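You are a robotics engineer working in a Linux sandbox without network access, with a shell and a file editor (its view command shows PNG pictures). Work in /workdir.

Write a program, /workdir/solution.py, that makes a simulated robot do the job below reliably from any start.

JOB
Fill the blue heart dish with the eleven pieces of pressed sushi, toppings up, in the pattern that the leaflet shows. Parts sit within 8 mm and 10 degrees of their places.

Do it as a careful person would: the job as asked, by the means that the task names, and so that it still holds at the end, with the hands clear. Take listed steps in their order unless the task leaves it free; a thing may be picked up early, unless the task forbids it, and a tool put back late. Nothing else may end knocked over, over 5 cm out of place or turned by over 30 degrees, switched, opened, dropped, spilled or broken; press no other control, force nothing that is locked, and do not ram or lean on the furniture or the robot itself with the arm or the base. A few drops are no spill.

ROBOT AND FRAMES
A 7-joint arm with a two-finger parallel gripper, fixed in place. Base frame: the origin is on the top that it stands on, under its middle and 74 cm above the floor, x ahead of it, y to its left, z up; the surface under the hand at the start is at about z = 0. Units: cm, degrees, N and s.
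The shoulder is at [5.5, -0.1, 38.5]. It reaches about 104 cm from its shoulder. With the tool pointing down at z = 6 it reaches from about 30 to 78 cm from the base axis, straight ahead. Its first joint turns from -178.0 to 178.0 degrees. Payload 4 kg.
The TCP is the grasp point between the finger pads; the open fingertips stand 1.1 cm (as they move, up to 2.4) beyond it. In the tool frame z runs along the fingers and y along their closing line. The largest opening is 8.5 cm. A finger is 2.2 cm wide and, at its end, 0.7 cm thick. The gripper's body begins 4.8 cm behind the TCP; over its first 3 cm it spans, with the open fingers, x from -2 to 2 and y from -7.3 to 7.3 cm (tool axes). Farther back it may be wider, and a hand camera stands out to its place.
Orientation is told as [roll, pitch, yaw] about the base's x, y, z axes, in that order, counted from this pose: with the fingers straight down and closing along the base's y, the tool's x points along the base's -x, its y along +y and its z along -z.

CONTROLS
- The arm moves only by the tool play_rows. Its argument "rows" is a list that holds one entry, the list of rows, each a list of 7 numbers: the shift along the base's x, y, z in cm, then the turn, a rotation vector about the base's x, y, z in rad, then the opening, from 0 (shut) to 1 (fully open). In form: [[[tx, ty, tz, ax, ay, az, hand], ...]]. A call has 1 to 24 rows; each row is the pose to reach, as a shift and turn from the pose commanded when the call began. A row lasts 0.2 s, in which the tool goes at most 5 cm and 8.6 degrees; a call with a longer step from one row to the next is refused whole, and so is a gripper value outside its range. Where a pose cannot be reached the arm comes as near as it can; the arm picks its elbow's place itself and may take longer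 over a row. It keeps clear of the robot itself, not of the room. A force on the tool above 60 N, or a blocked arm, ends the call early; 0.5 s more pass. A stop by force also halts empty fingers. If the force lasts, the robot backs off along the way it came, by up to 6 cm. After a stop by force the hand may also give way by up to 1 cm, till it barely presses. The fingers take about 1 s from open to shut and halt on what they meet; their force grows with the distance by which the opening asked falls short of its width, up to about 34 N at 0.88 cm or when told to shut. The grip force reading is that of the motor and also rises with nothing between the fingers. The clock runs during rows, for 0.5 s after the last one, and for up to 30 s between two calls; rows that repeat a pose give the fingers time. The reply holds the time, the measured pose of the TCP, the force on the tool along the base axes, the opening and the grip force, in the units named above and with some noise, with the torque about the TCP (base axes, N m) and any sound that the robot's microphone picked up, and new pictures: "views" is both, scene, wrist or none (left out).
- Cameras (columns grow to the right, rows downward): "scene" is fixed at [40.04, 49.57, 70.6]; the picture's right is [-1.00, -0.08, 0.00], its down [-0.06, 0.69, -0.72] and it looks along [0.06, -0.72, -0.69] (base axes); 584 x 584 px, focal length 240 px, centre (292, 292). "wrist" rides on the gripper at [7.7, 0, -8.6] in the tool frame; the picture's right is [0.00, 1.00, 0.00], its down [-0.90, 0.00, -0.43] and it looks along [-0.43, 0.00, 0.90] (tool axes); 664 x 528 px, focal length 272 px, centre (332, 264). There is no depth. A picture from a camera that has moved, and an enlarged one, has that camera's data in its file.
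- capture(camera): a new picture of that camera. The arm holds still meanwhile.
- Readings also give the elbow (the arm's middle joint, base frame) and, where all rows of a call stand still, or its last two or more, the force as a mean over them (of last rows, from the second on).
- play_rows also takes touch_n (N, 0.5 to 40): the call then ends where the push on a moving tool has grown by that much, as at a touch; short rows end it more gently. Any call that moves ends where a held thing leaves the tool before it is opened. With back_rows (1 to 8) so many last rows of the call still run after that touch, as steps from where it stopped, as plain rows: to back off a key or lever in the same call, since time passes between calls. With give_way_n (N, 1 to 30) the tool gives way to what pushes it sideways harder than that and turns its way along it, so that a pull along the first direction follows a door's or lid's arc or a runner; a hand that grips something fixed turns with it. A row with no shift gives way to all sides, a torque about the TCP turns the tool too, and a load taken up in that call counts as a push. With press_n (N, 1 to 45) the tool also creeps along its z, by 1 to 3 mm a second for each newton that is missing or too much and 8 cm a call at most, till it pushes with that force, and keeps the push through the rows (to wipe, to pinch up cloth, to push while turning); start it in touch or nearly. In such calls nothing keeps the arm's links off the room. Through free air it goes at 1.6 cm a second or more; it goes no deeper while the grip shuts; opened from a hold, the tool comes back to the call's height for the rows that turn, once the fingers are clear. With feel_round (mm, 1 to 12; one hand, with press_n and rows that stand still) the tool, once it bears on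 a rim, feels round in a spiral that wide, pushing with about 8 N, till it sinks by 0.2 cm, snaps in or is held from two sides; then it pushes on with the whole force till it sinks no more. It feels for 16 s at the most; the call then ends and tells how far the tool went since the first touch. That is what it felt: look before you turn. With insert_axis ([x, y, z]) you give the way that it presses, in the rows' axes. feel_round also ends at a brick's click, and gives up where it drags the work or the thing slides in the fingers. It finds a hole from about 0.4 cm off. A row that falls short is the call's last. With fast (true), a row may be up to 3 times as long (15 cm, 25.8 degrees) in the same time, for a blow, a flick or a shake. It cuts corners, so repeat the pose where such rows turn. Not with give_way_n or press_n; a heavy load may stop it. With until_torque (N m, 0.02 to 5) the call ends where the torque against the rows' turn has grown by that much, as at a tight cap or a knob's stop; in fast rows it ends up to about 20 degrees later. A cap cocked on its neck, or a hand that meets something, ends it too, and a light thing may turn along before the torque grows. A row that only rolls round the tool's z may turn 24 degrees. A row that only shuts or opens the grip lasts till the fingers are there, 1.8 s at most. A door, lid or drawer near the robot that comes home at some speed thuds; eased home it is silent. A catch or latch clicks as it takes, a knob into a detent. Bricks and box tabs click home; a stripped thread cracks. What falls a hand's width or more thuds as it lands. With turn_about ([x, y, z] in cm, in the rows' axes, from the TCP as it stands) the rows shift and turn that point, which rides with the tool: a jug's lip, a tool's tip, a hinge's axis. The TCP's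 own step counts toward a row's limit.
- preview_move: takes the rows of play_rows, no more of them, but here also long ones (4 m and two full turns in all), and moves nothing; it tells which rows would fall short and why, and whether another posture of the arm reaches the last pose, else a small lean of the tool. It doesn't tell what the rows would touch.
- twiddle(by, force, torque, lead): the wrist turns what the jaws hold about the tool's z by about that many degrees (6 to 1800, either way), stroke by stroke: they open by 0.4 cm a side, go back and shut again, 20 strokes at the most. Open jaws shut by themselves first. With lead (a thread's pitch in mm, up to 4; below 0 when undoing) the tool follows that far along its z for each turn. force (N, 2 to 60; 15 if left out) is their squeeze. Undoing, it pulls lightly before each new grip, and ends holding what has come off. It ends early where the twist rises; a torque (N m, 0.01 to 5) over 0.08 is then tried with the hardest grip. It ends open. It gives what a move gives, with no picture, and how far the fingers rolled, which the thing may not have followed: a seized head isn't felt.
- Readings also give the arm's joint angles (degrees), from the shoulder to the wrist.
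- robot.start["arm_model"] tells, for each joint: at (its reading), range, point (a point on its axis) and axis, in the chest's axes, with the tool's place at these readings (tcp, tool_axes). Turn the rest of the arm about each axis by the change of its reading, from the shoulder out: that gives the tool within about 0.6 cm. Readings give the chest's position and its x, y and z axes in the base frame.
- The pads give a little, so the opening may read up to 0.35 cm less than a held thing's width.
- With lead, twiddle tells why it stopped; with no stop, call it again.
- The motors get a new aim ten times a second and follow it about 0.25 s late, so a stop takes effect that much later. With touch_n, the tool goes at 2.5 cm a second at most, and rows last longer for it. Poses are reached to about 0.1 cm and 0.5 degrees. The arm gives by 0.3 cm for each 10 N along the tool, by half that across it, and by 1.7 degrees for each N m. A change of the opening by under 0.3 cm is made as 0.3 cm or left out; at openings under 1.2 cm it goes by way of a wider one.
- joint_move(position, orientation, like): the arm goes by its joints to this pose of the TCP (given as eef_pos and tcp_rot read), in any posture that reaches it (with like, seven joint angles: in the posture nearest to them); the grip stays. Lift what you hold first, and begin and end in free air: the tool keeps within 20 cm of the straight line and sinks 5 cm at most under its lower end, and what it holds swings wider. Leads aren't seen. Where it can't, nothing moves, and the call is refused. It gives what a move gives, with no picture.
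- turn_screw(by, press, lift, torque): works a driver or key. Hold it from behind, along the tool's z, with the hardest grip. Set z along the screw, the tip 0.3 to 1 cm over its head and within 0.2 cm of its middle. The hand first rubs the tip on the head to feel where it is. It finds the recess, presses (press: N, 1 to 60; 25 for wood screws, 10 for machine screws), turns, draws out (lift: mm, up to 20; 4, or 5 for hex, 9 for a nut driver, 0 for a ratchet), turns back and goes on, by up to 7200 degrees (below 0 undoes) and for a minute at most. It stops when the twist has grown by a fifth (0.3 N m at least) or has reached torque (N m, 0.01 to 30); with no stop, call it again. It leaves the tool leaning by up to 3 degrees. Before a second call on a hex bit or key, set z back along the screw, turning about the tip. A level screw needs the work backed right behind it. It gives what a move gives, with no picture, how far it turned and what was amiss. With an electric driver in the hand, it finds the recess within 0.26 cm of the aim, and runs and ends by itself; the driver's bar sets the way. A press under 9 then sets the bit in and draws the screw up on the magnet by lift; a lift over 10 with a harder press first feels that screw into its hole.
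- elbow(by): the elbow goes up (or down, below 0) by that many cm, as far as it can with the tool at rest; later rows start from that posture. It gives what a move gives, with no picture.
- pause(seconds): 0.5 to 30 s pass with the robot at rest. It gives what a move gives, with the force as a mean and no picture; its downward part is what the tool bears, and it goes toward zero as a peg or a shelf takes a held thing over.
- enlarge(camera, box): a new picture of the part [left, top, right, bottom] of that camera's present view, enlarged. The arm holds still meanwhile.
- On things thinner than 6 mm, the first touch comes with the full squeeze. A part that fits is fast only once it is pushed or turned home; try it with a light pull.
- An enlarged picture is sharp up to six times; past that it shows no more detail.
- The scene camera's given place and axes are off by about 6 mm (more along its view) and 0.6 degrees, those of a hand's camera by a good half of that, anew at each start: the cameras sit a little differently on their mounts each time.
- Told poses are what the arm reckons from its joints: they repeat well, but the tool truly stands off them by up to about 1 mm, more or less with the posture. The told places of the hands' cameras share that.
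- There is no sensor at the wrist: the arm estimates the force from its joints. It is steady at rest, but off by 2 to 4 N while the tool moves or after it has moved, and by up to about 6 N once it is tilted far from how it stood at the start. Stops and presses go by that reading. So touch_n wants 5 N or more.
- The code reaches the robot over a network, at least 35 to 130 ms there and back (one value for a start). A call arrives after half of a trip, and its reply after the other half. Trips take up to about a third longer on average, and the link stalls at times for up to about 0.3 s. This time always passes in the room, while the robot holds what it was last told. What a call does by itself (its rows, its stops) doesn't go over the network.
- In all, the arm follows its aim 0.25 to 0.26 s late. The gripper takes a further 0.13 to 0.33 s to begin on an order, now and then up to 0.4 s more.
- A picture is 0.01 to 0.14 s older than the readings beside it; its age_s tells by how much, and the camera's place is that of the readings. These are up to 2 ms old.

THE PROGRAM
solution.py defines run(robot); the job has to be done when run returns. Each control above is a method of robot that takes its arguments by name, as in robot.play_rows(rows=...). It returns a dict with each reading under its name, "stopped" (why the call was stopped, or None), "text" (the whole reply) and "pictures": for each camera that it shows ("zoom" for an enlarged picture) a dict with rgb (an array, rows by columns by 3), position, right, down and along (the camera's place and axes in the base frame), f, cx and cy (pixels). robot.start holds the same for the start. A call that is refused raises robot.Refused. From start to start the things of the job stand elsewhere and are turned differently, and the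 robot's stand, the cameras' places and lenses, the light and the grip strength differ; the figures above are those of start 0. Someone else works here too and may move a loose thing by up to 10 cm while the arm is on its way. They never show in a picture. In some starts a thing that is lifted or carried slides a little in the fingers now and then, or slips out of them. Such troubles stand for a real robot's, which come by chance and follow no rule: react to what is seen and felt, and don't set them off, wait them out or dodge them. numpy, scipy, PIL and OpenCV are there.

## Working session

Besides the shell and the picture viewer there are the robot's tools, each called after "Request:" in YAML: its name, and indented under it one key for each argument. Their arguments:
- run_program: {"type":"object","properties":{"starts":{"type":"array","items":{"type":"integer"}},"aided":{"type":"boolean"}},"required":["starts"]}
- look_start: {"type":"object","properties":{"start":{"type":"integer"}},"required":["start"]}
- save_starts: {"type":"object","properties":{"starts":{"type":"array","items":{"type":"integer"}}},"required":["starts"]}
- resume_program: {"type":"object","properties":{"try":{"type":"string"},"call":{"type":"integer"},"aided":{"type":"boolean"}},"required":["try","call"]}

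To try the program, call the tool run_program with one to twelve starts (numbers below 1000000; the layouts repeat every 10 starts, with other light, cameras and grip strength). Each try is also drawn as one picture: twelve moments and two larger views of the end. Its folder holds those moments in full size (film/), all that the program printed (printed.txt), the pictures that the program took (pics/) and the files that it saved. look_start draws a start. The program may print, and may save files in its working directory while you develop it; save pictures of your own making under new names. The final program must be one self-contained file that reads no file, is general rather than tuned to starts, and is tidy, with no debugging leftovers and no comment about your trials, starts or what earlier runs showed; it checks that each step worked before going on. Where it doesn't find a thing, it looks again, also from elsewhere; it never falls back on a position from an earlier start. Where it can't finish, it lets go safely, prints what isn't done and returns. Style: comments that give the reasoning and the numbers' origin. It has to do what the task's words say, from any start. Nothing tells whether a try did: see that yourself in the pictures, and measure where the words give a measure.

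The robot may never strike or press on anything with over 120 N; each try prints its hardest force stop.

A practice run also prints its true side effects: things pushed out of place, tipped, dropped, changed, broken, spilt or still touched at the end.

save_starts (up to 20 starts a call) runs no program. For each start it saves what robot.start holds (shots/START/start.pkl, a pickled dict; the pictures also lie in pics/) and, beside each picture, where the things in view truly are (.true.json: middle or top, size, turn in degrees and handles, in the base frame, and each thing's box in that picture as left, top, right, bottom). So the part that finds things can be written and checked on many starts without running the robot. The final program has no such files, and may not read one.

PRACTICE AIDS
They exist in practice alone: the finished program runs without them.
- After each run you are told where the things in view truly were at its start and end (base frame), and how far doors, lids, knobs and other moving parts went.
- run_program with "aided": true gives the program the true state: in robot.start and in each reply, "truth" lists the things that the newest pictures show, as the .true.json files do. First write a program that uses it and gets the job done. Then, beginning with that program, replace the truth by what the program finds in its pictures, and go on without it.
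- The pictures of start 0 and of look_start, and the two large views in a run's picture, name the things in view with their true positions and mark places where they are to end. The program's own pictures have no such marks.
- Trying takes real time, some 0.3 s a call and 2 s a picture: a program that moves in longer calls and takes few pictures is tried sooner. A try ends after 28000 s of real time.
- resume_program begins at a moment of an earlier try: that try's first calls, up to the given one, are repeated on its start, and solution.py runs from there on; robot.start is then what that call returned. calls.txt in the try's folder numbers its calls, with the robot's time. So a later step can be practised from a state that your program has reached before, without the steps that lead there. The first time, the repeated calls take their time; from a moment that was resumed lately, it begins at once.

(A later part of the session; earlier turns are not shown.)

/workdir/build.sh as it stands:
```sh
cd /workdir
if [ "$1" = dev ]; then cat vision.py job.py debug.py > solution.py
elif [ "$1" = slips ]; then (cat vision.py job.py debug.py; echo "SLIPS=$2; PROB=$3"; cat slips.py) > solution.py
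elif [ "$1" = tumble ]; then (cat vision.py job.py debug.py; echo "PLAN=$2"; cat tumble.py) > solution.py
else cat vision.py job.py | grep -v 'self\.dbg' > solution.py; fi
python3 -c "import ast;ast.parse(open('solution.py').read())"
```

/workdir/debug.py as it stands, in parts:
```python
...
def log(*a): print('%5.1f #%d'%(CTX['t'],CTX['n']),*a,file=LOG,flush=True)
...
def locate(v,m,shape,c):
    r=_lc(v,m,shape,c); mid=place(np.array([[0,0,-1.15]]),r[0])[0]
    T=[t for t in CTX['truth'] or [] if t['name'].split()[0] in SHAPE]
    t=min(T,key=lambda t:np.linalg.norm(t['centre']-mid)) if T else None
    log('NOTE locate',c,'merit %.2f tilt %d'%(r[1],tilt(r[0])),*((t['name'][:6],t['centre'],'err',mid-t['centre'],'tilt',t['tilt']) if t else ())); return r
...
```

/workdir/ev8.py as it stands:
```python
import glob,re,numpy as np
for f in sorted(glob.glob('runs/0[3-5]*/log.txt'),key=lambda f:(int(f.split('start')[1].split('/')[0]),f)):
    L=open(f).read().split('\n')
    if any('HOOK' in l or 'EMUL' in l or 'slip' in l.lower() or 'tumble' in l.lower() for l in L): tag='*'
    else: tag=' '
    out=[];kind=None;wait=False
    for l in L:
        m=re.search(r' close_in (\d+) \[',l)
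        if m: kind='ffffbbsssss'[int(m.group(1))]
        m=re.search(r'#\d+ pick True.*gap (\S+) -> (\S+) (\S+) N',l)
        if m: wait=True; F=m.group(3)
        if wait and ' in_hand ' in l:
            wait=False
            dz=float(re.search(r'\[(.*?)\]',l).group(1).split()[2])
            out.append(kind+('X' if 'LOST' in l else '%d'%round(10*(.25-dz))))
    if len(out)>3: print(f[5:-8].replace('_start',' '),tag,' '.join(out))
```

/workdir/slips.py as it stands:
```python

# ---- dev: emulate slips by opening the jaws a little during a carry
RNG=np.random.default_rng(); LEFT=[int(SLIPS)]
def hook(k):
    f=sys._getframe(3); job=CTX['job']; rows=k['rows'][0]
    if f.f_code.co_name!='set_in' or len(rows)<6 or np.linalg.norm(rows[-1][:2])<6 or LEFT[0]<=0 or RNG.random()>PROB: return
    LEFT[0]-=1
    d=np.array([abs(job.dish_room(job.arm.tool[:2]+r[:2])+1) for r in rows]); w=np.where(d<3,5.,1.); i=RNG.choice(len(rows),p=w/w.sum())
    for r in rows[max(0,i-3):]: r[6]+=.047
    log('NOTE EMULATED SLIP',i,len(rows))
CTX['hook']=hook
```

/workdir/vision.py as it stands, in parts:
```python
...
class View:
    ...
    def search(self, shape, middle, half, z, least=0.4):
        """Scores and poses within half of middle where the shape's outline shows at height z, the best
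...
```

Request:
run_program:
  starts: [409,200,308,133]
  aided: true

```text
start 409: the program ran to its end; ended at 351 s after 286 calls; force stops 0; side effects: none; picture: runs/058_start409/film.png
truly, at the start (base frame, cm): heart dish middle [37.2, -5.1, 1.1], turned -130.0 degrees; salmon sushi fan middle [56.3, 4.3, 1.6], turned -130.0 degrees; salmon sushi fan middle [14.8, -15.5, 1.6], turned -56.0 degrees; tuna sushi fan middle [18.0, -34.2, 1.6], turned -136.0 degrees; tuna sushi fan middle [54.2, 23.1, 1.6], turned -45.0 degrees; cucumber sushi bar middle [51.4, 11.3, 1.6], turned -136.0 degrees; cucumber sushi bar middle [8.3, -23.9, 1.6], turned -50.0 degrees; radish sushi square middle [64.2, 11.3, 1.6], turned -132.0 degrees; radish sushi square middle [25.5, -27.1, 1.6], turned -142.0 degrees; egg sushi square middle [45.9, 16.8, 1.6], turned -150.0 degrees; egg sushi square middle [19.7, -21.7, 1.6], turned -124.0 degrees; nori sushi square middle [59.4, 17.4, 1.6], turned -137.0 degrees; sushi heart leaflet middle [55.6, -23.5, 13.3], turned -136.0 degrees; brown sushi tray middle [16.2, -24.6, 0.7], turned -136.0 degrees
truly, at the end (base frame, cm): heart dish middle [37.2, -5.1, 1.1], turned -130.0 degrees; salmon sushi fan middle [35.0, -12.4, 2.0], turned -175.0 degrees; salmon sushi fan middle [43.8, -1.5, 2.0], turned 6.0 degrees; tuna sushi fan middle [39.9, -12.0, 2.0], turned -85.0 degrees; tuna sushi fan middle [44.5, -6.5, 2.0], turned -84.0 degrees; cucumber sushi bar middle [38.1, -1.2, 2.0], turned -175.0 degrees; cucumber sushi bar middle [33.6, -6.8, 2.0], turned -85.0 degrees; radish sushi square middle [33.1, -1.6, 2.0], turned -175.0 degrees; radish sushi square middle [40.4, -7.7, 2.0], turned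 -85.0 degrees; egg sushi square middle [40.0, -4.3, 2.0], turned -174.0 degrees; egg sushi square middle [37.0, -8.0, 2.0], turned -85.0 degrees; nori sushi square middle [36.8, -4.6, 2.0], turned -176.0 degrees; sushi heart leaflet middle [55.6, -23.5, 13.3], turned -136.0 degrees; brown sushi tray middle [16.2, -24.6, 0.7], turned -136.0 degrees; steel sushi tray middle [55.0, 14.0, 0.7], turned -140.0 degrees
All eleven pieces are in place.

start 200: the program ran to its end; ended at 462 s after 322 calls; force stops 0; side effects: none; picture: runs/058_start200/film.png
truly, at the start (base frame, cm): heart dish middle [31.1, -9.9, 1.1], turned -120.0 degrees; salmon sushi fan middle [51.5, -3.2, 1.6], turned -125.0 degrees; salmon sushi fan middle [7.8, -23.4, 1.6], turned -58.0 degrees; tuna sushi fan middle [10.5, -42.2, 1.6], turned -138.0 degrees; tuna sushi fan middle [47.8, 15.4, 1.6], turned -40.0 degrees; cucumber sushi bar middle [46.0, 3.5, 1.6], turned -131.0 degrees; cucumber sushi bar middle [1.1, -31.6, 1.6], turned -52.0 degrees; radish sushi square middle [58.8, 4.4, 1.6], turned -127.0 degrees; radish sushi square middle [18.2, -35.2, 1.6], turned -144.0 degrees; egg sushi square middle [40.1, 8.4, 1.6], turned -145.0 degrees; egg sushi square middle [12.5, -29.7, 1.6], turned -126.0 degrees; nori sushi square middle [53.5, 10.2, 1.6], turned -132.0 degrees; steel sushi tray middle [49.4, 6.4, 0.7], turned -135.0 degrees; napkin middle [61.3, 24.3, 2.3], its own corners [[60.8, 22.6, 0.1], [68.9, 19.0, 0.2], [58.5, 29.8, 5.3], [57.8, 34.1, 0.1]], 15% lying open; sushi heart leaflet middle [47.1, -32.4, 13.3], turned -136.0 degrees
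truly, at the end (base frame, cm): heart dish middle [31.0, -9.9, 1.1], turned -120.0 degrees; salmon sushi fan middle [30.1, -17.5, 2.0], turned -165.0 degrees; salmon sushi fan middle [37.0, -5.1, 2.0], turned 15.0 degrees; tuna sushi fan middle [34.9, -16.2, 2.0], turned -74.0 degrees; tuna sushi fan middle [38.4, -10.0, 2.0], turned -74.0 degrees; cucumber sushi bar middle [31.4, -5.8, 2.0], turned -164.0 degrees; cucumber sushi bar middle [27.7, -12.2, 2.0], turned -75.0 degrees; radish sushi square middle [34.7, -11.9, 2.0], turned -75.0 degrees; radish sushi square middle [26.4, -7.2, 2.0], turned -75.0 degrees; egg sushi square middle [31.4, -12.8, 2.0], turned -165.0 degrees; egg sushi square middle [33.6, -8.7, 2.0], turned -76.0 degrees; nori sushi square middle [30.6, -9.6, 2.0], turned -165.0 degrees; steel sushi tray middle [49.4, 6.4, 0.7], turned -135.0 degrees; sushi heart leaflet middle [47.1, -32.4, 13.3], turned -136.0 degrees; brown sushi tray middle [9.0, -32.6, 0.7], turned -138.0 degrees; napkin middle [61.3, 24.3, 2.3], its own corners [[60.8, 22.6, 0.1], [68.9, 19.0, 0.2], [58.5, 29.8, 5.3], [57.8, 34.1, 0.1]], 15% lying open
All eleven pieces are in place.

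start 308: the program ran to its end; ended at 353 s after 298 calls; force stops 0; side effects: none; picture: runs/058_start308/film.png
truly, at the start (base frame, cm): heart dish middle [35.8, -5.2, 1.1], turned -163.0 degrees; salmon sushi fan middle [55.9, 4.1, 1.6], turned -127.0 degrees; salmon sushi fan middle [15.7, -16.3, 1.6], turned -57.0 degrees; tuna sushi fan middle [18.7, -35.1, 1.6], turned -137.0 degrees; tuna sushi fan middle [52.8, 22.7, 1.6], turned -42.0 degrees; cucumber sushi bar middle [50.6, 10.9, 1.6], turned -133.0 degrees; cucumber sushi bar middle [9.1, -24.7, 1.6], turned -51.0 degrees; radish sushi square middle [63.4, 11.4, 1.6], turned -129.0 degrees; radish sushi square middle [26.3, -28.0, 1.6], turned -143.0 degrees; egg sushi square middle [44.9, 16.0, 1.6], turned -147.0 degrees; egg sushi square middle [20.5, -22.6, 1.6], turned -125.0 degrees; nori sushi square middle [58.3, 17.3, 1.6], turned -134.0 degrees; sushi heart leaflet middle [59.0, -21.7, 13.3], turned -135.0 degrees
truly, at the end (base frame, cm): heart dish middle [35.8, -5.2, 1.1], turned -163.0 degrees; salmon sushi fan middle [29.9, -10.1, 2.0], turned 153.0 degrees; salmon sushi fan middle [43.3, -5.6, 2.0], turned -27.0 degrees; tuna sushi fan middle [34.4, -12.3, 2.0], turned -118.0 degrees; tuna sushi fan middle [41.2, -10.3, 2.0], turned -118.0 degrees; cucumber sushi bar middle [31.8, -4.5, 2.0], turned -118.0 degrees; cucumber sushi bar middle [38.5, -2.4, 2.0], turned -28.0 degrees; radish sushi square middle [37.2, -9.0, 2.0], turned 152.0 degrees; radish sushi square middle [34.3, 0.0, 2.0], turned -118.0 degrees; egg sushi square middle [38.6, -6.0, 2.0], turned 151.0 degrees; egg sushi square middle [33.9, -7.5, 2.0], turned -118.0 degrees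; nori sushi square middle [35.7, -4.5, 2.0], turned 153.0 degrees; brown sushi tray middle [17.0, -25.5, 0.7], turned -137.0 degrees; sushi heart leaflet middle [59.0, -21.7, 13.3], turned -135.0 degrees; steel sushi tray middle [54.1, 13.7, 0.7], turned -137.0 degrees
All eleven pieces are in place.

start 133: the program ran to its end; ended at 374 s after 300 calls; force stops 0; side effects: none; picture: runs/058_start133/film.png
truly, at the start (base frame, cm): heart dish middle [34.4, -5.0, 1.1], turned -141.0 degrees; salmon sushi fan middle [55.7, 4.5, 1.6], turned -130.0 degrees; salmon sushi fan middle [14.3, -16.1, 1.6], turned -54.0 degrees; tuna sushi fan middle [18.2, -34.7, 1.6], turned -134.0 degrees; tuna sushi fan middle [53.7, 23.3, 1.6], turned -45.0 degrees; cucumber sushi bar middle [50.8, 11.6, 1.6], turned -136.0 degrees; cucumber sushi bar middle [8.1, -24.7, 1.6], turned -48.0 degrees; radish sushi square middle [63.6, 11.5, 1.6], turned -132.0 degrees; radish sushi square middle [25.4, -27.3, 1.6], turned -140.0 degrees; egg sushi square middle [45.4, 17.0, 1.6], turned -150.0 degrees; egg sushi square middle [19.4, -22.1, 1.6], turned -122.0 degrees; nori sushi square middle [58.8, 17.7, 1.6], turned -137.0 degrees; sushi heart leaflet middle [58.6, -20.4, 13.3], turned -136.0 degrees; brown sushi tray middle [16.1, -25.2, 0.7], turned -134.0 degrees
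truly, at the end (base frame, cm): heart dish middle [34.4, -5.0, 1.1], turned -141.0 degrees; salmon sushi fan middle [30.7, -11.7, 2.0], turned 175.0 degrees; salmon sushi fan middle [41.6, -2.7, 2.0], turned -6.0 degrees; tuna sushi fan middle [35.7, -12.3, 2.0], turned -96.0 degrees; tuna sushi fan middle [41.3, -7.7, 2.0], turned -95.0 degrees; cucumber sushi bar middle [36.1, -1.3, 2.0], turned 174.0 degrees; cucumber sushi bar middle [30.5, -5.8, 2.0], turned -96.0 degrees; radish sushi square middle [37.0, -8.2, 2.0], turned 174.0 degrees; radish sushi square middle [31.0, -0.8, 2.0], turned -97.0 degrees; egg sushi square middle [33.5, -7.8, 2.0], turned 173.0 degrees; egg sushi square middle [37.0, -4.7, 2.0], turned -98.0 degrees; nori sushi square middle [33.9, -4.4, 2.0], turned 174.0 degrees; brown sushi tray middle [16.1, -25.2, 0.7], turned -134.0 degrees; sushi heart leaflet middle [58.6, -20.4, 13.3], turned -136.0 degrees; steel sushi tray middle [54.5, 14.3, 0.7], turned -140.0 degrees
All eleven pieces are in place.
```

```bash
cd /workdir; python3 ev8.py | grep ^058; for d in runs/058*; do echo == $d; grep -E "NOTE|LOST|GONE|VERDICT|STOP|NONE|MOVED" $d/log.txt | cut -c1-170; grep "pick True" $d/log.txt | sed 's/.*gap//' | tr '\n' ';'; echo; done
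```

```text
058 133   f0 f0 f0 f0 b-1 b1 s0 s2 s0 s0 s0
058 200   f0 f0 f2 f0 b4 b1 s1 s0 s-1 s0 s0
058 308   f0 f0 f1 f-1 b-1 b1 s-1 s0 s0 s2 s1
058 409   f0 f0 f2 f-1 b3 b-2 s0 s0 s2 s-1 s2
== runs/058_start133
168.9 #113   STOP stopped in row 1: the held thing left the tool; the commanded pose is  [52.85, 23.18, 3.5] 4.36 1.2
323.1 #250 spot egg 2 NONE []
373.9 #300 VERDICT ok 1.4/1 1.1/0 2.2/0 2.3/1 0.4/0 1.5/0 0.6/-1 1.0/0 1.4/-1 2.8/-2 1.4/0
 4.35 -> 4.36 0.3 N; 4.35 -> 4.40 1.3 N; 4.30 -> 4.32 1.2 N; 4.35 -> 4.36 0.5 N; 2.95 -> 3.00 1.0 N; 2.95 -> 3.00 1.1 N; 3.00 -> 3.04 1.0 N; 3.00 -> 3.04 1.3 N; 3.00 -> 3.08 0.8 N; 3.00 -> 3.08 1.0 N; 3.00 -> 3.04 1.4 N;
== runs/058_start200
185.1 #83   STOP stopped in row 1: the held thing left the tool; the commanded pose is  [6.8, -23.52, 3.65] 4.36 1.2
185.7 #84   STOP stopped in row 1: the held thing left the tool; the commanded pose is  [6.8, -23.51, 3.64] 4.36 0.8
461.8 #322 VERDICT ok 2.1/0 1.9/0 2.4/1 2.1/1 2.0/0 2.9/1 0.4/0 1.9/0 1.4/0 0.1/-1 2.5/0
 4.35 -> 4.36 0.6 N; 4.35 -> 4.36 1.0 N; 4.35 -> 4.40 1.1 N; 4.35 -> 4.40 0.5 N; 2.95 -> 3.04 1.3 N; 2.95 -> 2.80 1.9 N; 3.00 -> 3.04 0.5 N; 3.00 -> 3.04 0.8 N; 3.00 -> 3.08 0.9 N; 3.00 -> 3.00 1.2 N; 3.00 -> 3.04 0.7 N;
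== runs/058_start308
165.8 #116   STOP stopped in row 1: the held thing left the tool; the commanded pose is  [52.01, 22.43, 3.45] 4.41 0.0
353.3 #298 VERDICT ok 1.8/1 2.6/1 1.3/0 2.4/0 1.2/0 1.1/0 1.1/0 1.1/1 1.6/0 1.3/-1 2.3/0
 4.35 -> 4.37 0.9 N; 4.35 -> 4.37 0.6 N; 4.30 -> 4.33 1.1 N; 4.30 -> 4.37 0.4 N; 2.95 -> 3.00 0.9 N; 2.95 -> 3.00 1.2 N; 3.00 -> 3.00 0.9 N; 3.00 -> 3.04 0.7 N; 3.00 -> 3.09 1.5 N; 3.00 -> 3.09 0.8 N; 3.00 -> 3.04 0.3 N;
== runs/058_start409
350.8 #286 VERDICT ok 1.9/0 0.9/1 2.2/0 2.4/1 2.2/0 0.7/0 0.6/0 1.4/-1 0.6/0 0.8/1 1.5/0
 4.35 -> 4.35 1.3 N; 4.35 -> 4.35 0.4 N; 4.35 -> 4.35 1.2 N; 4.35 -> 4.24 1.7 N; 2.95 -> 2.96 1.3 N; 2.95 -> 3.00 0.8 N; 3.00 -> 3.00 1.8 N; 3.00 -> 3.04 1.0 N; 3.00 -> 3.08 0.8 N; 3.00 -> 3.08 0.7 N; 3.00 -> 3.00 0.9 N;
```

```bash
cd /workdir && cp job.py job_v10.py && cp vision.py vision_v10.py && bash build.sh && cp solution.py solution_058.py && bash build.sh slips 2 0.3
```

```text
(no output)
```

Request:
run_program:
  starts: [411,412,413,414]
  aided: true

```text
start 411: the program ran to its end; ended at 983 s after 604 calls; force stops 0; side effects: none; picture: runs/059_start411/film.png
truly, at the start (base frame, cm): heart dish middle [34.6, 1.5, 1.1], turned -138.0 degrees; salmon sushi fan middle [57.3, 5.2, 1.6], turned -126.0 degrees; salmon sushi fan middle [13.6, -16.1, 1.6], turned -49.0 degrees; tuna sushi fan middle [19.0, -34.3, 1.6], turned -129.0 degrees; tuna sushi fan middle [53.8, 23.8, 1.6], turned -41.0 degrees; cucumber sushi bar middle [51.9, 11.9, 1.6], turned -132.0 degrees; cucumber sushi bar middle [8.1, -25.2, 1.6], turned -43.0 degrees; radish sushi square middle [64.6, 12.7, 1.6], turned -128.0 degrees; radish sushi square middle [25.6, -26.3, 1.6], turned -135.0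 degrees; egg sushi square middle [46.0, 16.9, 1.6], turned -146.0 degrees; egg sushi square middle [19.2, -21.7, 1.6], turned -117.0 degrees; nori sushi square middle [59.4, 18.5, 1.6], turned -133.0 degrees; steel sushi tray middle [55.3, 14.8, 0.7], turned -136.0 degrees; napkin middle [68.4, 31.4, 2.3], its own corners [[67.9, 29.7, 0.1], [76.0, 26.1, 0.2], [65.5, 36.9, 5.3], [64.8, 41.2, 0.1]], 15% lying open; sushi heart leaflet middle [57.8, -20.6, 13.3], turned -135.0 degrees
truly, at the end (base frame, cm): heart dish middle [34.6, 1.5, 1.1], turned -138.0 degrees; salmon sushi fan middle [31.4, -5.4, 2.0], turned 178.0 degrees; salmon sushi fan middle [41.8, 4.3, 2.0], turned -1.0 degrees; tuna sushi fan middle [41.7, -0.8, 2.0], turned -93.0 degrees; tuna sushi fan middle [36.3, -5.5, 2.0], turned -91.0 degrees; cucumber sushi bar middle [30.8, 0.6, 2.0], turned -93.0 degrees; cucumber sushi bar middle [36.2, 5.3, 2.0], turned -3.0 degrees; radish sushi square middle [37.3, -1.3, 2.0], turned 179.0 degrees; radish sushi square middle [31.0, 5.6, 2.0], turned -91.0 degrees; egg sushi square middle [37.5, 1.9, 2.0], turned 176.0 degrees; egg sushi square middle [34.0, -1.3, 2.0], turned -92.0 degrees; nori sushi square middle [34.2, 2.0, 2.0], turned 177.0 degrees; steel sushi tray middle [55.3, 14.8, 0.7], turned -136.0 degrees; brown sushi tray middle [16.1, -25.0, 0.7], turned -129.0 degrees; sushi heart leaflet middle [57.8, -20.6, 13.3], turned -135.0 degrees
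All eleven pieces are in place.

start 412: the program ran to its end; ended at 534 s after 385 calls; force stops 0; side effects: none; picture: runs/059_start412/film.png
truly, at the start (base frame, cm): heart dish middle [33.8, -6.7, 1.1], turned -128.0 degrees; salmon sushi fan middle [58.1, 4.0, 1.6], turned -123.0 degrees; salmon sushi fan middle [16.6, -15.1, 1.6], turned -57.0 degrees; tuna sushi fan middle [19.4, -34.0, 1.6], turned -137.0 degrees; tuna sushi fan middle [53.7, 22.4, 1.6], turned -38.0 degrees; cucumber sushi bar middle [52.4, 10.4, 1.6], turned -129.0 degrees; cucumber sushi bar middle [9.9, -23.4, 1.6], turned -51.0 degrees; radish sushi square middle [65.1, 11.9, 1.6], turned -125.0 degrees; radish sushi square middle [27.0, -26.9, 1.6], turned -143.0 degrees; egg sushi square middle [46.3, 15.1, 1.6], turned -143.0 degrees; egg sushi square middle [21.3, -21.5, 1.6], turned -125.0 degrees; nori sushi square middle [59.5, 17.4, 1.6], turned -130.0 degrees; sushi heart leaflet middle [57.6, -21.4, 13.3], turned -134.0 degrees
truly, at the end (base frame, cm): heart dish middle [33.8, -6.7, 1.1], turned -128.0 degrees; salmon sushi fan middle [31.7, -14.1, 2.0], turned -173.0 degrees; salmon sushi fan middle [40.4, -2.9, 2.0], turned 8.0 degrees; tuna sushi fan middle [41.0, -7.9, 2.0], turned -83.0 degrees; tuna sushi fan middle [36.8, -13.4, 2.0], turned -83.0 degrees; cucumber sushi bar middle [34.7, -2.8, 2.0], turned -173.0 degrees; cucumber sushi bar middle [30.2, -8.4, 2.0], turned -84.0 degrees; radish sushi square middle [29.7, -3.4, 2.0], turned -173.0 degrees; radish sushi square middle [36.9, -9.2, 2.0], turned -83.0 degrees; egg sushi square middle [36.6, -5.9, 2.0], turned -172.0 degrees; egg sushi square middle [33.6, -9.7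, 2.0], turned -83.0 degrees; nori sushi square middle [33.4, -6.3, 2.0], turned -173.0 degrees; brown sushi tray middle [17.8, -24.3, 0.7], turned -137.0 degrees; sushi heart leaflet middle [57.6, -21.4, 13.3], turned -134.0 degrees; steel sushi tray middle [55.7, 13.5, 0.7], turned -133.0 degrees
All eleven pieces are in place.

start 413: the program ran to its end; ended at 699 s after 473 calls; force stops 0; side effects: none; picture: runs/059_start413/film.png
truly, at the start (base frame, cm): heart dish middle [34.4, -5.0, 1.1], turned -141.0 degrees; salmon sushi fan middle [55.7, 4.5, 1.6], turned -130.0 degrees; salmon sushi fan middle [14.3, -16.1, 1.6], turned -54.0 degrees; tuna sushi fan middle [18.2, -34.7, 1.6], turned -134.0 degrees; tuna sushi fan middle [53.7, 23.3, 1.6], turned -45.0 degrees; cucumber sushi bar middle [50.8, 11.6, 1.6], turned -136.0 degrees; cucumber sushi bar middle [8.1, -24.7, 1.6], turned -48.0 degrees; radish sushi square middle [63.6, 11.5, 1.6], turned -132.0 degrees; radish sushi square middle [25.4, -27.3, 1.6], turned -140.0 degrees; egg sushi square middle [45.4, 17.0, 1.6], turned -150.0 degrees; egg sushi square middle [19.4, -22.1, 1.6], turned -122.0 degrees; nori sushi square middle [58.8, 17.7, 1.6], turned -137.0 degrees; sushi heart leaflet middle [58.6, -20.4, 13.3], turned -136.0 degrees; brown sushi tray middle [16.1, -25.2, 0.7], turned -134.0 degrees
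truly, at the end (base frame, cm): heart dish middle [34.4, -5.0, 1.1], turned -141.0 degrees; salmon sushi fan middle [30.8, -11.8, 2.0], turned 176.0 degrees; salmon sushi fan middle [41.6, -2.7, 2.0], turned -6.0 degrees; tuna sushi fan middle [35.8, -12.1, 2.0], turned -93.0 degrees; tuna sushi fan middle [41.0, -7.8, 2.0], turned -97.0 degrees; cucumber sushi bar middle [30.5, -6.1, 2.0], turned 84.0 degrees; cucumber sushi bar middle [36.1, -1.3, 2.0], turned -6.0 degrees; radish sushi square middle [36.9, -8.0, 2.0], turned 174.0 degrees; radish sushi square middle [31.0, -0.9, 2.0], turned -98.0 degrees; egg sushi square middle [37.3, -4.7, 2.0], turned 174.0 degrees; egg sushi square middle [33.6, -7.7, 2.0], turned -94.0 degrees; nori sushi square middle [34.1, -4.4, 2.0], turned 173.0 degrees; brown sushi tray middle [16.1, -25.2, 0.7], turned -134.0 degrees; sushi heart leaflet middle [58.6, -20.4, 13.3], turned -136.0 degrees; steel sushi tray middle [54.5, 14.3, 0.7], turned -140.0 degrees
All eleven pieces are in place.

start 414: the program ran to its end; ended at 479 s after 373 calls; force stops 0; side effects: none; picture: runs/059_start414/film.png
truly, at the start (base frame, cm): heart dish middle [37.5, -6.1, 1.1], turned -112.0 degrees; salmon sushi fan middle [56.5, 4.5, 1.6], turned -127.0 degrees; salmon sushi fan middle [16.7, -14.4, 1.6], turned -52.0 degrees; tuna sushi fan middle [21.1, -33.0, 1.6], turned -132.0 degrees; tuna sushi fan middle [53.6, 23.1, 1.6], turned -42.0 degrees; cucumber sushi bar middle [51.3, 11.3, 1.6], turned -133.0 degrees; cucumber sushi bar middle [10.8, -23.3, 1.6], turned -46.0 degrees; radish sushi square middle [64.1, 11.8, 1.6], turned -129.0 degrees; radish sushi square middle [28.2, -25.3, 1.6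], turned -138.0 degrees; egg sushi square middle [45.6, 16.5, 1.6], turned -147.0 degrees; egg sushi square middle [22.0, -20.3, 1.6], turned -120.0 degrees; nori sushi square middle [59.0, 17.7, 1.6], turned -134.0 degrees; sushi heart leaflet middle [55.1, -22.5, 13.3], turned -135.0 degrees; brown sushi tray middle [18.7, -23.5, 0.7], turned -132.0 degrees
truly, at the end (base frame, cm): heart dish middle [37.5, -6.1, 1.1], turned -112.0 degrees; salmon sushi fan middle [37.7, -13.8, 2.0], turned -157.0 degrees; salmon sushi fan middle [42.7, -0.6, 2.0], turned 24.0 degrees; tuna sushi fan middle [42.0, -11.9, 2.0], turned -66.0 degrees; tuna sushi fan middle [44.9, -5.1, 2.0], turned -66.0 degrees; cucumber sushi bar middle [37.0, -2.2, 2.0], turned -156.0 degrees; cucumber sushi bar middle [34.6, -8.9, 2.0], turned -67.0 degrees; radish sushi square middle [41.3, -7.6, 2.0], turned -157.0 degrees; radish sushi square middle [32.5, -4.1, 2.0], turned -67.0 degrees; egg sushi square middle [40.0, -4.5, 2.0], turned -156.0 degrees; egg sushi square middle [38.1, -9.1, 2.0], turned -66.0 degrees; nori sushi square middle [36.9, -5.9, 2.0], turned -157.0 degrees; sushi heart leaflet middle [55.1, -22.5, 13.3], turned -135.0 degrees; brown sushi tray middle [18.7, -23.5, 0.7], turned -132.0 degrees; steel sushi tray middle [54.8, 14.1, 0.7], turned -137.0 degrees
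All eleven pieces are in place.
```

```bash
cd /workdir; for d in runs/059*; do echo == $d; grep -E "NOTE|LOST|GONE|VERDICT|STOP|NONE|MOVED" $d/log.txt | cut -c1-170; done
```

```text
== runs/059_start411
 67.6 #36   STOP stopped in row 1: the held thing left the tool; the commanded pose is  [56.99, 6.17, 3.72] 4.35 0.5
 90.8 #60 NOTE EMULATED SLIP 8 14
 96.8 #64 in_hand LOST [ 0.05  0.09 -0.26  1.41 -0.12] q [0.3  0.25 0.24] 
 98.2 #66 fill NOTE failure 1 last q0.93
116.2 #80 NOTE locate [ 23.1  -11.76   2.7 ] merit 0.65 tilt 2 salmon [22.4, -10.4, 1.2] err [-0.14  0.15  0.01] tilt 0
116.2 #80 hunt NOTE salmon [ 22.3  -10.22   2.34 -33.84   0.     0.  ] tilt 0 ['0.73']
145.0 #92   STOP stopped in row 1: the held thing left the tool; the commanded pose is  [21.62, -10.81, 3.41] 4.4 0.2
148.8 #96 NOTE EMULATED SLIP 4 11
154.0 #100 in_hand LOST [-0.01  0.07  0.2   1.61 -0.41] q [0.31 0.3  0.22] 
155.4 #102 fill NOTE failure 2 last q0.93
168.8 #114 NOTE locate [37.84 17.08  2.7 ] merit -0.52 tilt 89 egg su [46.0, 16.9, 1.6] err [-4.27  2.76  1.74] tilt 0
197.0 #126 NOTE locate [ 20.81 -11.23   2.7 ] merit 0.66 tilt 0 salmon [22.3, -11.3, 1.2] err [-0.15  0.09 -0.02] tilt 0
197.0 #126 hunt NOTE salmon [ 22.1  -11.22   2.25 -33.11   0.     0.  ] tilt 0 ['0.03', '0.80']
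218.2 #137 fill NOTE failure 2 last q0.67
236.9 #149 NOTE locate [16.59 -5.26  2.7 ] merit 0.63 tilt 1 salmon [15.4, -4.0, 1.2] err [-0.03  0.2   0.05] tilt 0
236.9 #149 hunt NOTE salmon [ 15.34  -3.85   2.35 -29.59   0.     0.  ] tilt 0 ['0.75']
236.9 #149 nudge NOTE salmon False [array([15.44, -4.  ])] [ 28.02  11.4   32.   123.     0.     0.  ]
267.7 #156 NOTE relay pick True [16.2  -3.61  2.74 15.41 30.    0.  ] gap 6.10 -> 6.15 1.1 N
272.4 #158 NOTE set_down [ 13.3  -17.37   3.59 -95.08  30.     0.  ]
280.5 #164 relay NOTE done salmon True
301.1 #178 NOTE locate [19.59 -4.24  2.7 ] merit 0.77 tilt 1 salmon [20.4, -2.6, 1.2] err [-0.12  0.23  0.01] tilt 0
301.1 #178 hunt NOTE salmon [ 20.26  -2.41   2.34 -40.75   0.     0.  ] tilt 0 ['0.79']
332.5 #183   STOP stopped in row 1: the held thing left the tool; the commanded pose is  [19.95, -2.11, 3.05] 4.61 0.1
335.4 #186 NOTE relay pick True [ 19.95  -2.14   3.1  -40.75  25.     0.  ] gap 4.55 -> 4.61 0.5 N
338.5 #188 NOTE set_down [ 13.74 -15.75   3.96 -65.08  25.     0.  ]
346.5 #194 relay NOTE done salmon True
366.7 #208 NOTE locate [19.69 -1.9   2.7 ] merit 0.78 tilt 1 salmon [20.0, -1.9, 1.2] err [-0.13  0.23  0.02] tilt 0
366.7 #208 hunt NOTE salmon [ 19.86  -1.68   2.35 -40.67   0.     0.  ] tilt 0 ['0.73']
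366.7 #208 nudge NOTE salmon False [array([ 13.67, -15.6 ]), array([16.97, -9.01]), array([20.26, -2.41])] [ 26.12  14.49  32.   131.22   0.     0.  ]
401.1 #216 NOTE relay pick True [ 19.68  -1.52   3.02 -40.67  30.     0.  ] gap 4.55 -> 4.56 0.7 N
404.2 #218 NOTE set_down [ 13.81 -15.89   3.87 -65.08  30.     0.  ]
412.2 #224 relay NOTE done salmon True
433.1 #238 NOTE locate [19.16 -1.3   2.7 ] merit 0.78 tilt 1 salmon [19.5, -1.1, 1.2] err [-0.11  0.2   0.03] tilt 0
433.1 #238 hunt NOTE salmon [ 19.36  -0.91   2.38 -42.66   0.     0.  ] tilt 0 ['0.74']
466.5 #246 NOTE relay pick True [ 19.18  -0.74   3.05 -42.66  30.     0.  ] gap 4.55 -> 4.56 0.9 N
469.6 #248 NOTE set_down [ 13.81 -15.89   3.87 -65.08  30.     0.  ]
477.7 #254 relay NOTE done salmon True
500.1 #269 NOTE locate [18.5  -0.74  2.7 ] merit 0.81 tilt 0 salmon [18.7, -0.5, 1.2] err [-0.07  0.25  0.06] tilt 0
500.1 #269 hunt NOTE salmon [ 18.61  -0.25   2.41 -41.26   0.     0.  ] tilt 0 ['0.73']
500.1 #269 nudge NOTE salmon False [array([ 13.75, -15.75]), array([16.55, -8.33]), array([19.36, -0.91])] [ 26.18  14.41  32.   131.24   0.     0.  ]
531.9 #274   STOP stopped in row 1: the held thing left the tool; the commanded pose is  [19.38, -0.21, 2.86] 6.15 0.1
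534.8 #277 NOTE relay pick True [19.36 -0.2   2.87  3.74 25.    0.  ] gap 6.10 -> 6.21 0.6 N
539.1 #279 NOTE set_down [ 13.31 -17.23   3.66 -95.08  25.     0.  ]
547.1 #285 relay NOTE done salmon True
570.1 #300 NOTE locate [20.87 -3.21  2.7 ] merit 0.65 tilt 0 salmon [21.6, -0.2, 1.2] err [-0.09  0.13 -0.01] tilt 0
570.1 #300 hunt NOTE salmon [ 21.48  -0.09   2.32 -45.09   0.     0.  ] tilt 0 ['0.73']
601.2 #307 NOTE relay pick True [21.19 -0.38  3.08 44.91 25.    0.  ] gap 4.55 -> 4.56 0.9 N
605.9 #309 NOTE set_down [ 13.07 -16.08   3.96 -65.08  25.     0.  ]
613.7 #315 relay NOTE done salmon True
637.9 #329 NOTE locate [20.48 -0.83  2.7 ] merit 0.67 tilt 1 salmon [20.9, -0.7, 1.2] err [-0.09  0.21  0.01] tilt 0
637.9 #329 hunt NOTE salmon [ 20.79  -0.5    2.37 -47.4    0.     0.  ] tilt 0 ['0.74']
637.9 #329 nudge NOTE salmon False [array([ 13.  , -15.94]), array([17.24, -8.01]), array([21.48, -0.09])] [  21.26  -19.56   32.   -147.33    0.      0.  ]
667.6 #334   STOP stopped in row 1: the held thing left the tool; the commanded pose is  [21.49, -0.5, 2.82] 6.15 0.8
674.9 #341 NOTE relay pick True [21.55 -0.53  2.83 -2.4  25.    0.  ] gap 6.05 -> 6.09 1.9 N
679.2 #343 NOTE set_down [ 13.31 -17.23   3.66 -95.08  25.     0.  ]
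687.2 #349 relay NOTE done salmon True
708.0 #363 NOTE locate [ 14.75 -17.4    2.7 ] merit 0.77 tilt 1 salmon [13.4, -16.6, 1.6] err [-0.05  0.16 -0.01] tilt 0
708.0 #363 hunt NOTE salmon [  13.32  -16.44    2.75 -140.78    0.      0.  ] tilt 0 ['0.78']
733.4 #375   STOP stopped in row 1: the held thing left the tool; the commanded pose is  [13.82, -15.74, 3.45] 4.49 0.1
737.5 #379   STOP stopped in row 2: the held thing left the tool; the commanded pose is  [13.86, -15.63, 4.05] 4.4 0.5
763.4 #403   STOP stopped in row 1: the held thing left the tool; the commanded pose is  [52.81, 23.75, 4.24] 4.44 0.2
809.5 #450   STOP stopped in row 1: the held thing left the tool; the commanded pose is  [51.75, 11.91, 3.9] 2.99 0.4
830.6 #471   STOP stopped in row 1: the held thing left the tool; the commanded pose is  [8.1, -24.97, 3.56] 2.96 0.0
982.8 #604 VERDICT ok 1.7/1 2.7/2 1.0/2 2.9/0 0.8/0 2.5/0 1.3/2 0.6/0 0.3/1 0.9/-1 1.7/2
== runs/059_start412
 85.5 #41   STOP stopped in row 1: the held thing left the tool; the commanded pose is  [57.79, 4.82, 4.05] 4.35 0.4
 86.3 #42 NOTE EMULATED SLIP 7 13
 92.1 #46 in_hand LOST [ 0.   -0.03 -0.01 -0.02  0.07] q [0.14 0.14 0.12] 
 94.5 #48 fill NOTE failure 1 last q0.92
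116.5 #61 NOTE locate [48.64 -1.71  2.7 ] merit 0.82 tilt 1 salmon [50.0, -1.8, 1.2] err [ 0.1  -0.17  0.04] tilt 0
116.5 #61 hunt NOTE salmon [  50.1    -1.94    2.39 -138.6     0.      0.  ] tilt 0 ['0.84']
166.9 #96   STOP stopped in row 1: the held thing left the tool; the commanded pose is  [15.6, -15.5, 3.53] 4.41 1.3
167.5 #97   STOP stopped in row 1: the held thing left the tool; the commanded pose is  [15.6, -15.49, 3.53] 4.35 0.6
197.9 #124 NOTE EMULATED SLIP 4 11
203.2 #128 in_hand LOST [-0.01 -0.02  0.32 -0.61  0.38] q [0.28 0.27 0.26] 
204.6 #130 fill NOTE failure 1 last q0.90
220.6 #142 NOTE locate [ 44.51 -34.35   2.7 ] merit -0.40 tilt 90 radish [27.0, -27.0, 1.6] err [17.21 -2.46  4.56] tilt 0
249.1 #154 NOTE locate [ 48.31 -29.52   2.7 ] merit -0.36 tilt 90 radish [27.0, -27.0, 1.6] err [19.65 -0.59  4.26] tilt 0
276.6 #166 NOTE locate [ 18.58 -33.91   2.7 ] merit 0.88 tilt 1 tuna s [19.4, -34.1, 1.6] err [ 0.06 -0.12  0.01] tilt 0
276.6 #166 hunt NOTE tuna [  19.48  -34.21    2.77 -136.99    0.      0.  ] tilt 0 ['0.26', '0.24', '0.79']
337.9 #207   STOP stopped in row 1: the held thing left the tool; the commanded pose is  [19.45, -33.37, 3.57] 4.41 0.1
534.1 #385 VERDICT ok 1.8/0 1.0/1 2.1/0 1.3/0 0.8/-1 2.0/0 1.1/0 1.4/0 1.6/0 0.6/1 0.6/0
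== runs/059_start413
 58.8 #33   STOP stopped in row 9: the held thing left the tool; the commanded pose is  [40.89, -4.58, 7.97] 4.37 0.8
 79.2 #56 NOTE EMULATED SLIP 7 13
 84.9 #60 in_hand LOST [-0.   -0.08 -0.16  0.67 -0.07] q [0.37 0.36 0.35] 
 86.3 #62 fill NOTE failure 1 last q0.92
103.7 #76 NOTE locate [ 21.52 -15.63   2.7 ] merit 0.74 tilt 29 salmon [20.4, -14.2, 2.5] err [-0.05  0.06 -0.12] tilt 29
103.7 #76 hunt NOTE salmon [ 19.93 -14.53   3.37 -43.27  20.36 -21.9 ] tilt 29 ['0.34']
128.8 #83 nudge NOTE salmon True [array([ 16.95, -14.93])] [ 24.5  -16.52  12.    15.     0.     0.  ]
148.5 #97 NOTE locate [ 19.62 -14.76   2.7 ] merit 0.74 tilt 3 salmon [18.2, -14.9, 1.6] err [ 0.03 -0.03 -0.09] tilt 0
148.5 #97 hunt NOTE salmon [ 18.18 -14.94   2.62 -33.26   0.     0.  ] tilt 0 ['0.78']
173.9 #108   STOP stopped in row 1: the held thing left the tool; the commanded pose is  [17.39, -15.41, 3.49] 4.39 0.2
203.0 #135   STOP stopped in row 1: the held thing left the tool; the commanded pose is  [17.99, -33.93, 3.99] 4.39 0.0
225.0 #156   STOP stopped in row 1: the held thing left the tool; the commanded pose is  [52.73, 23.21, 3.53] 4.6 0.0
228.8 #160 NOTE EMULATED SLIP 9 13
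234.4 #164 in_hand LOST [-0.    0.07  0.14 -0.35  0.1 ] q [0.25 0.27 0.24] 
236.0 #166 fill NOTE failure 1 last q0.94
256.6 #181 NOTE locate [46.76 10.08  2.7 ] merit 0.49 tilt 52 tuna s [47.2, 9.0, 2.9] err [-0.1   0.05 -0.14] tilt 52
256.6 #181 hunt NOTE tuna [ 46.37   8.52   3.47 -53.89  30.34 -42.32] tilt 52 ['0.31']
256.6 #181 measure_neighbours NOTE ['err [-0.02  0.1  -0.01  0.37] tilt 0'] ['0.74']
283.0 #188 nudge NOTE tuna True [array([48.17,  6.59])] [ 46.19  10.02  12.   -60.     0.     0.  ]
301.4 #202 NOTE locate [48.21  7.91  2.7 ] merit 0.61 tilt 40 tuna s [48.6, 6.8, 2.7] err [-0.06  0.07 -0.04] tilt 40
301.4 #202 hunt NOTE tuna [ 47.95   6.41   3.53 -49.87  24.97 -32.2 ] tilt 40 ['0.38']
301.4 #202 measure_neighbours NOTE ['err [-0.03  0.08 -0.01 -0.3 ] tilt 0'] ['0.80']
332.4 #206   STOP stopped in row 4: the force on the tool changed by as much as was aske [47.71, 6.14, 3.41] 5.72 0.1
334.9 #208 NOTE relay pick None [47.68  6.18  3.17 39.56 -5.   -1.52] gap 5.70 -> 5.72 0.1 N
335.8 #209 relay NOTE done tuna True
354.6 #223 NOTE locate [48.39  7.83  2.7 ] merit 0.60 tilt 41 tuna s [48.6, 6.8, 2.7] err [-0.04  0.05 -0.06] tilt 40
354.6 #223 hunt NOTE tuna [ 47.96   6.4    3.51 -49.79  24.89 -32.64] tilt 41 ['0.38']
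354.6 #223 measure_neighbours NOTE ['err [-0.02  0.07 -0.08 -0.37] tilt 0'] ['0.81']
380.1 #230 nudge NOTE tuna True [array([50.98,  6.15])] [ 46.69   7.3   12.   -15.     0.     0.  ]
399.1 #244 NOTE locate [50.83  7.56  2.7 ] merit 0.58 tilt 40 tuna s [50.6, 6.5, 2.7] err [-0.09  0.   -0.09] tilt 41
399.1 #244 hunt NOTE tuna [ 50.21   5.81   3.48 -23.39  37.45 -16.53] tilt 40 ['0.38']
399.1 #244 measure_neighbours NOTE ['err [ 0.01  0.04 -0.02  0.26] tilt 0'] ['0.75']
441.7 #253 NOTE relay pick True [ 48.74   5.86   4.32 -76.33   5.    27.82] gap 4.35 -> 4.37 1.7 N
445.9 #255   STOP stopped in row 13: the held thing left the tool; the commanded pose is [54.7, 3.9, 10.72] 4.32 0.0
450.6 #257 NOTE set_down [56.78  4.25  4.92 65.39  5.   27.82]
460.3 #263 relay NOTE done tuna True
480.2 #277 NOTE locate [51.47  5.76  2.7 ] merit 0.89 tilt 0 tuna s [52.8, 5.7, 1.6] err [-0.03  0.03 -0.17] tilt 0
480.2 #277 hunt NOTE tuna [52.75  5.71  2.51 46.86  0.    0.  ] tilt 0 ['0.74']
480.2 #277 measure_neighbours NOTE ['err [-0.06  0.08 -0.04  0.31] tilt 0'] ['0.85']
500.9 #285 spot tuna 2 NONE []
699.0 #473 VERDICT ok 2.3/2 1.1/0 1.7/3 1.4/-1 3.3/0 1.5/0 0.7/-2 1.5/-1 0.6/2 1.3/0 1.0/0
== runs/059_start414
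 94.4 #58 spot salmon 2 NONE []
131.6 #95 NOTE EMULATED SLIP 4 15
137.6 #99 in_hand LOST [ 0.   -0.09  0.14 -0.18  0.06] q [0.17 0.16 0.14] 
138.9 #101 fill NOTE failure 1 last q0.94
157.5 #117 NOTE locate [52.86 24.29  2.7 ] merit 0.90 tilt 4 tuna s [53.6, 23.1, 1.6] err [ 0.16 -0.17 -0.28] tilt 0
157.5 #117 hunt NOTE tuna [ 53.7   22.9    2.41 -42.95   0.     0.  ] tilt 0 ['0.71']
257.6 #201 NOTE EMULATED SLIP 6 9
262.4 #205 in_hand LOST [ 0.   -0.09 -0.04  0.28  0.09] q [0.47 0.47 0.52] 
263.6 #207 fill NOTE failure 1 last q0.93
281.5 #219 NOTE locate [40.58 14.52  2.7 ] merit -0.54 tilt 90 egg su [45.6, 16.5, 1.6] err [-6.05  0.35  2.28] tilt 0
311.4 #231 NOTE locate [48.87  8.65  2.7 ] merit 0.90 tilt 10 cucumb [48.2, 8.3, 2.1] err [ 0.17 -0.11 -0.1 ] tilt 10
311.4 #231 hunt NOTE cucumber [48.34  8.29  2.87 39.5   0.    0.  ] tilt 0 ['0.03', '0.60']
479.1 #373 VERDICT ok 2.7/0 1.0/1 2.0/1 2.8/1 2.8/0 1.1/1 0.4/0 0.6/0 2.2/1 1.1/1 1.0/0
```

```bash
cd /workdir && python3 - <<'EOF'
import glob,re,numpy as np
A=[]
for f in sorted(glob.glob('runs/0[45]*/log.txt')):
    L=open(f).read().split('\n')
    for a,b in zip(L,L[1:]):
        m=re.search(r'NOTE locate.*merit (\S+) tilt (\d+) .* tilt (\d+)',a); n=re.search(r"hunt NOTE.*'([\d.]+)'\]",b)
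        if m and n and int(m.group(2))<22: A.append((int(m.group(3)),int(m.group(2)),float(n.group(1)),f[5:18]))
print('level',sorted([(a[1],a[2]) for a in A if a[0]<3 and (a[1]>4 or a[2]<.72)]))
print(len(A),'tilted',[a for a in A if a[0]>=3])
EOF
grep -h "pick True" runs/059*/log.txt | grep -v relay | sed 's/.*gap//' | grep -v "^ 3.00" | tr '\n' ';'
```

```text
level [(0, 0.71), (1, 0.66), (2, 0.58), (2, 0.71), (4, 0.61), (4, 0.7), (4, 0.71), (5, 0.78), (5, 0.78), (5, 0.79), (5, 0.81), (5, 0.82), (6, 0.76), (6, 0.82), (6, 0.85), (7, 0.67), (7, 0.68), (7, 0.77), (7, 0.79), (7, 0.83), (8, 0.81), (8, 0.83), (9, 0.81)]
86 tilted [(14, 15, 0.66, '040_start136/'), (18, 19, 0.5, '040_start136/'), (12, 13, 0.54, '040_start136/'), (10, 10, 0.59, '055_start409/'), (10, 10, 0.6, '059_start414/')]
 4.35 -> 4.40 1.4 N; 4.35 -> 4.40 1.1 N; 4.35 -> 4.44 0.8 N; 4.35 -> 4.35 1.3 N; 4.35 -> 4.32 7.5 N; 4.35 -> 4.40 1.2 N; 2.95 -> 2.72 12.2 N; 2.95 -> 2.96 0.6 N; 4.35 -> 4.35 1.5 N; 4.35 -> 4.45 2.9 N; 4.35 -> 4.35 0.3 N; 4.35 -> 4.41 1.1 N; 4.30 -> 4.31 1.1 N; 4.35 -> 4.35 0.9 N; 2.95 -> 2.79 2.3 N; 2.95 -> 2.83 2.2 N; 4.35 -> 4.37 1.0 N; 4.35 -> 4.37 1.6 N; 4.35 -> 4.39 0.6 N; 4.35 -> 4.11 0.0 N; 4.35 -> 4.39 0.3 N; 4.35 -> 4.37 0.7 N; 2.95 -> 2.96 1.8 N; 2.95 -> 2.99 1.4 N; 4.35 -> 4.36 0.8 N; 4.35 -> 4.40 0.8 N; 4.35 -> 4.40 1.3 N; 4.35 -> 4.36 1.3 N; 4.35 -> 4.40 0.5 N; 2.95 -> 3.00 0.3 N; 2.95 -> 2.80 2.2 N; 2.95 -> 3.00 0.5 N;
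```

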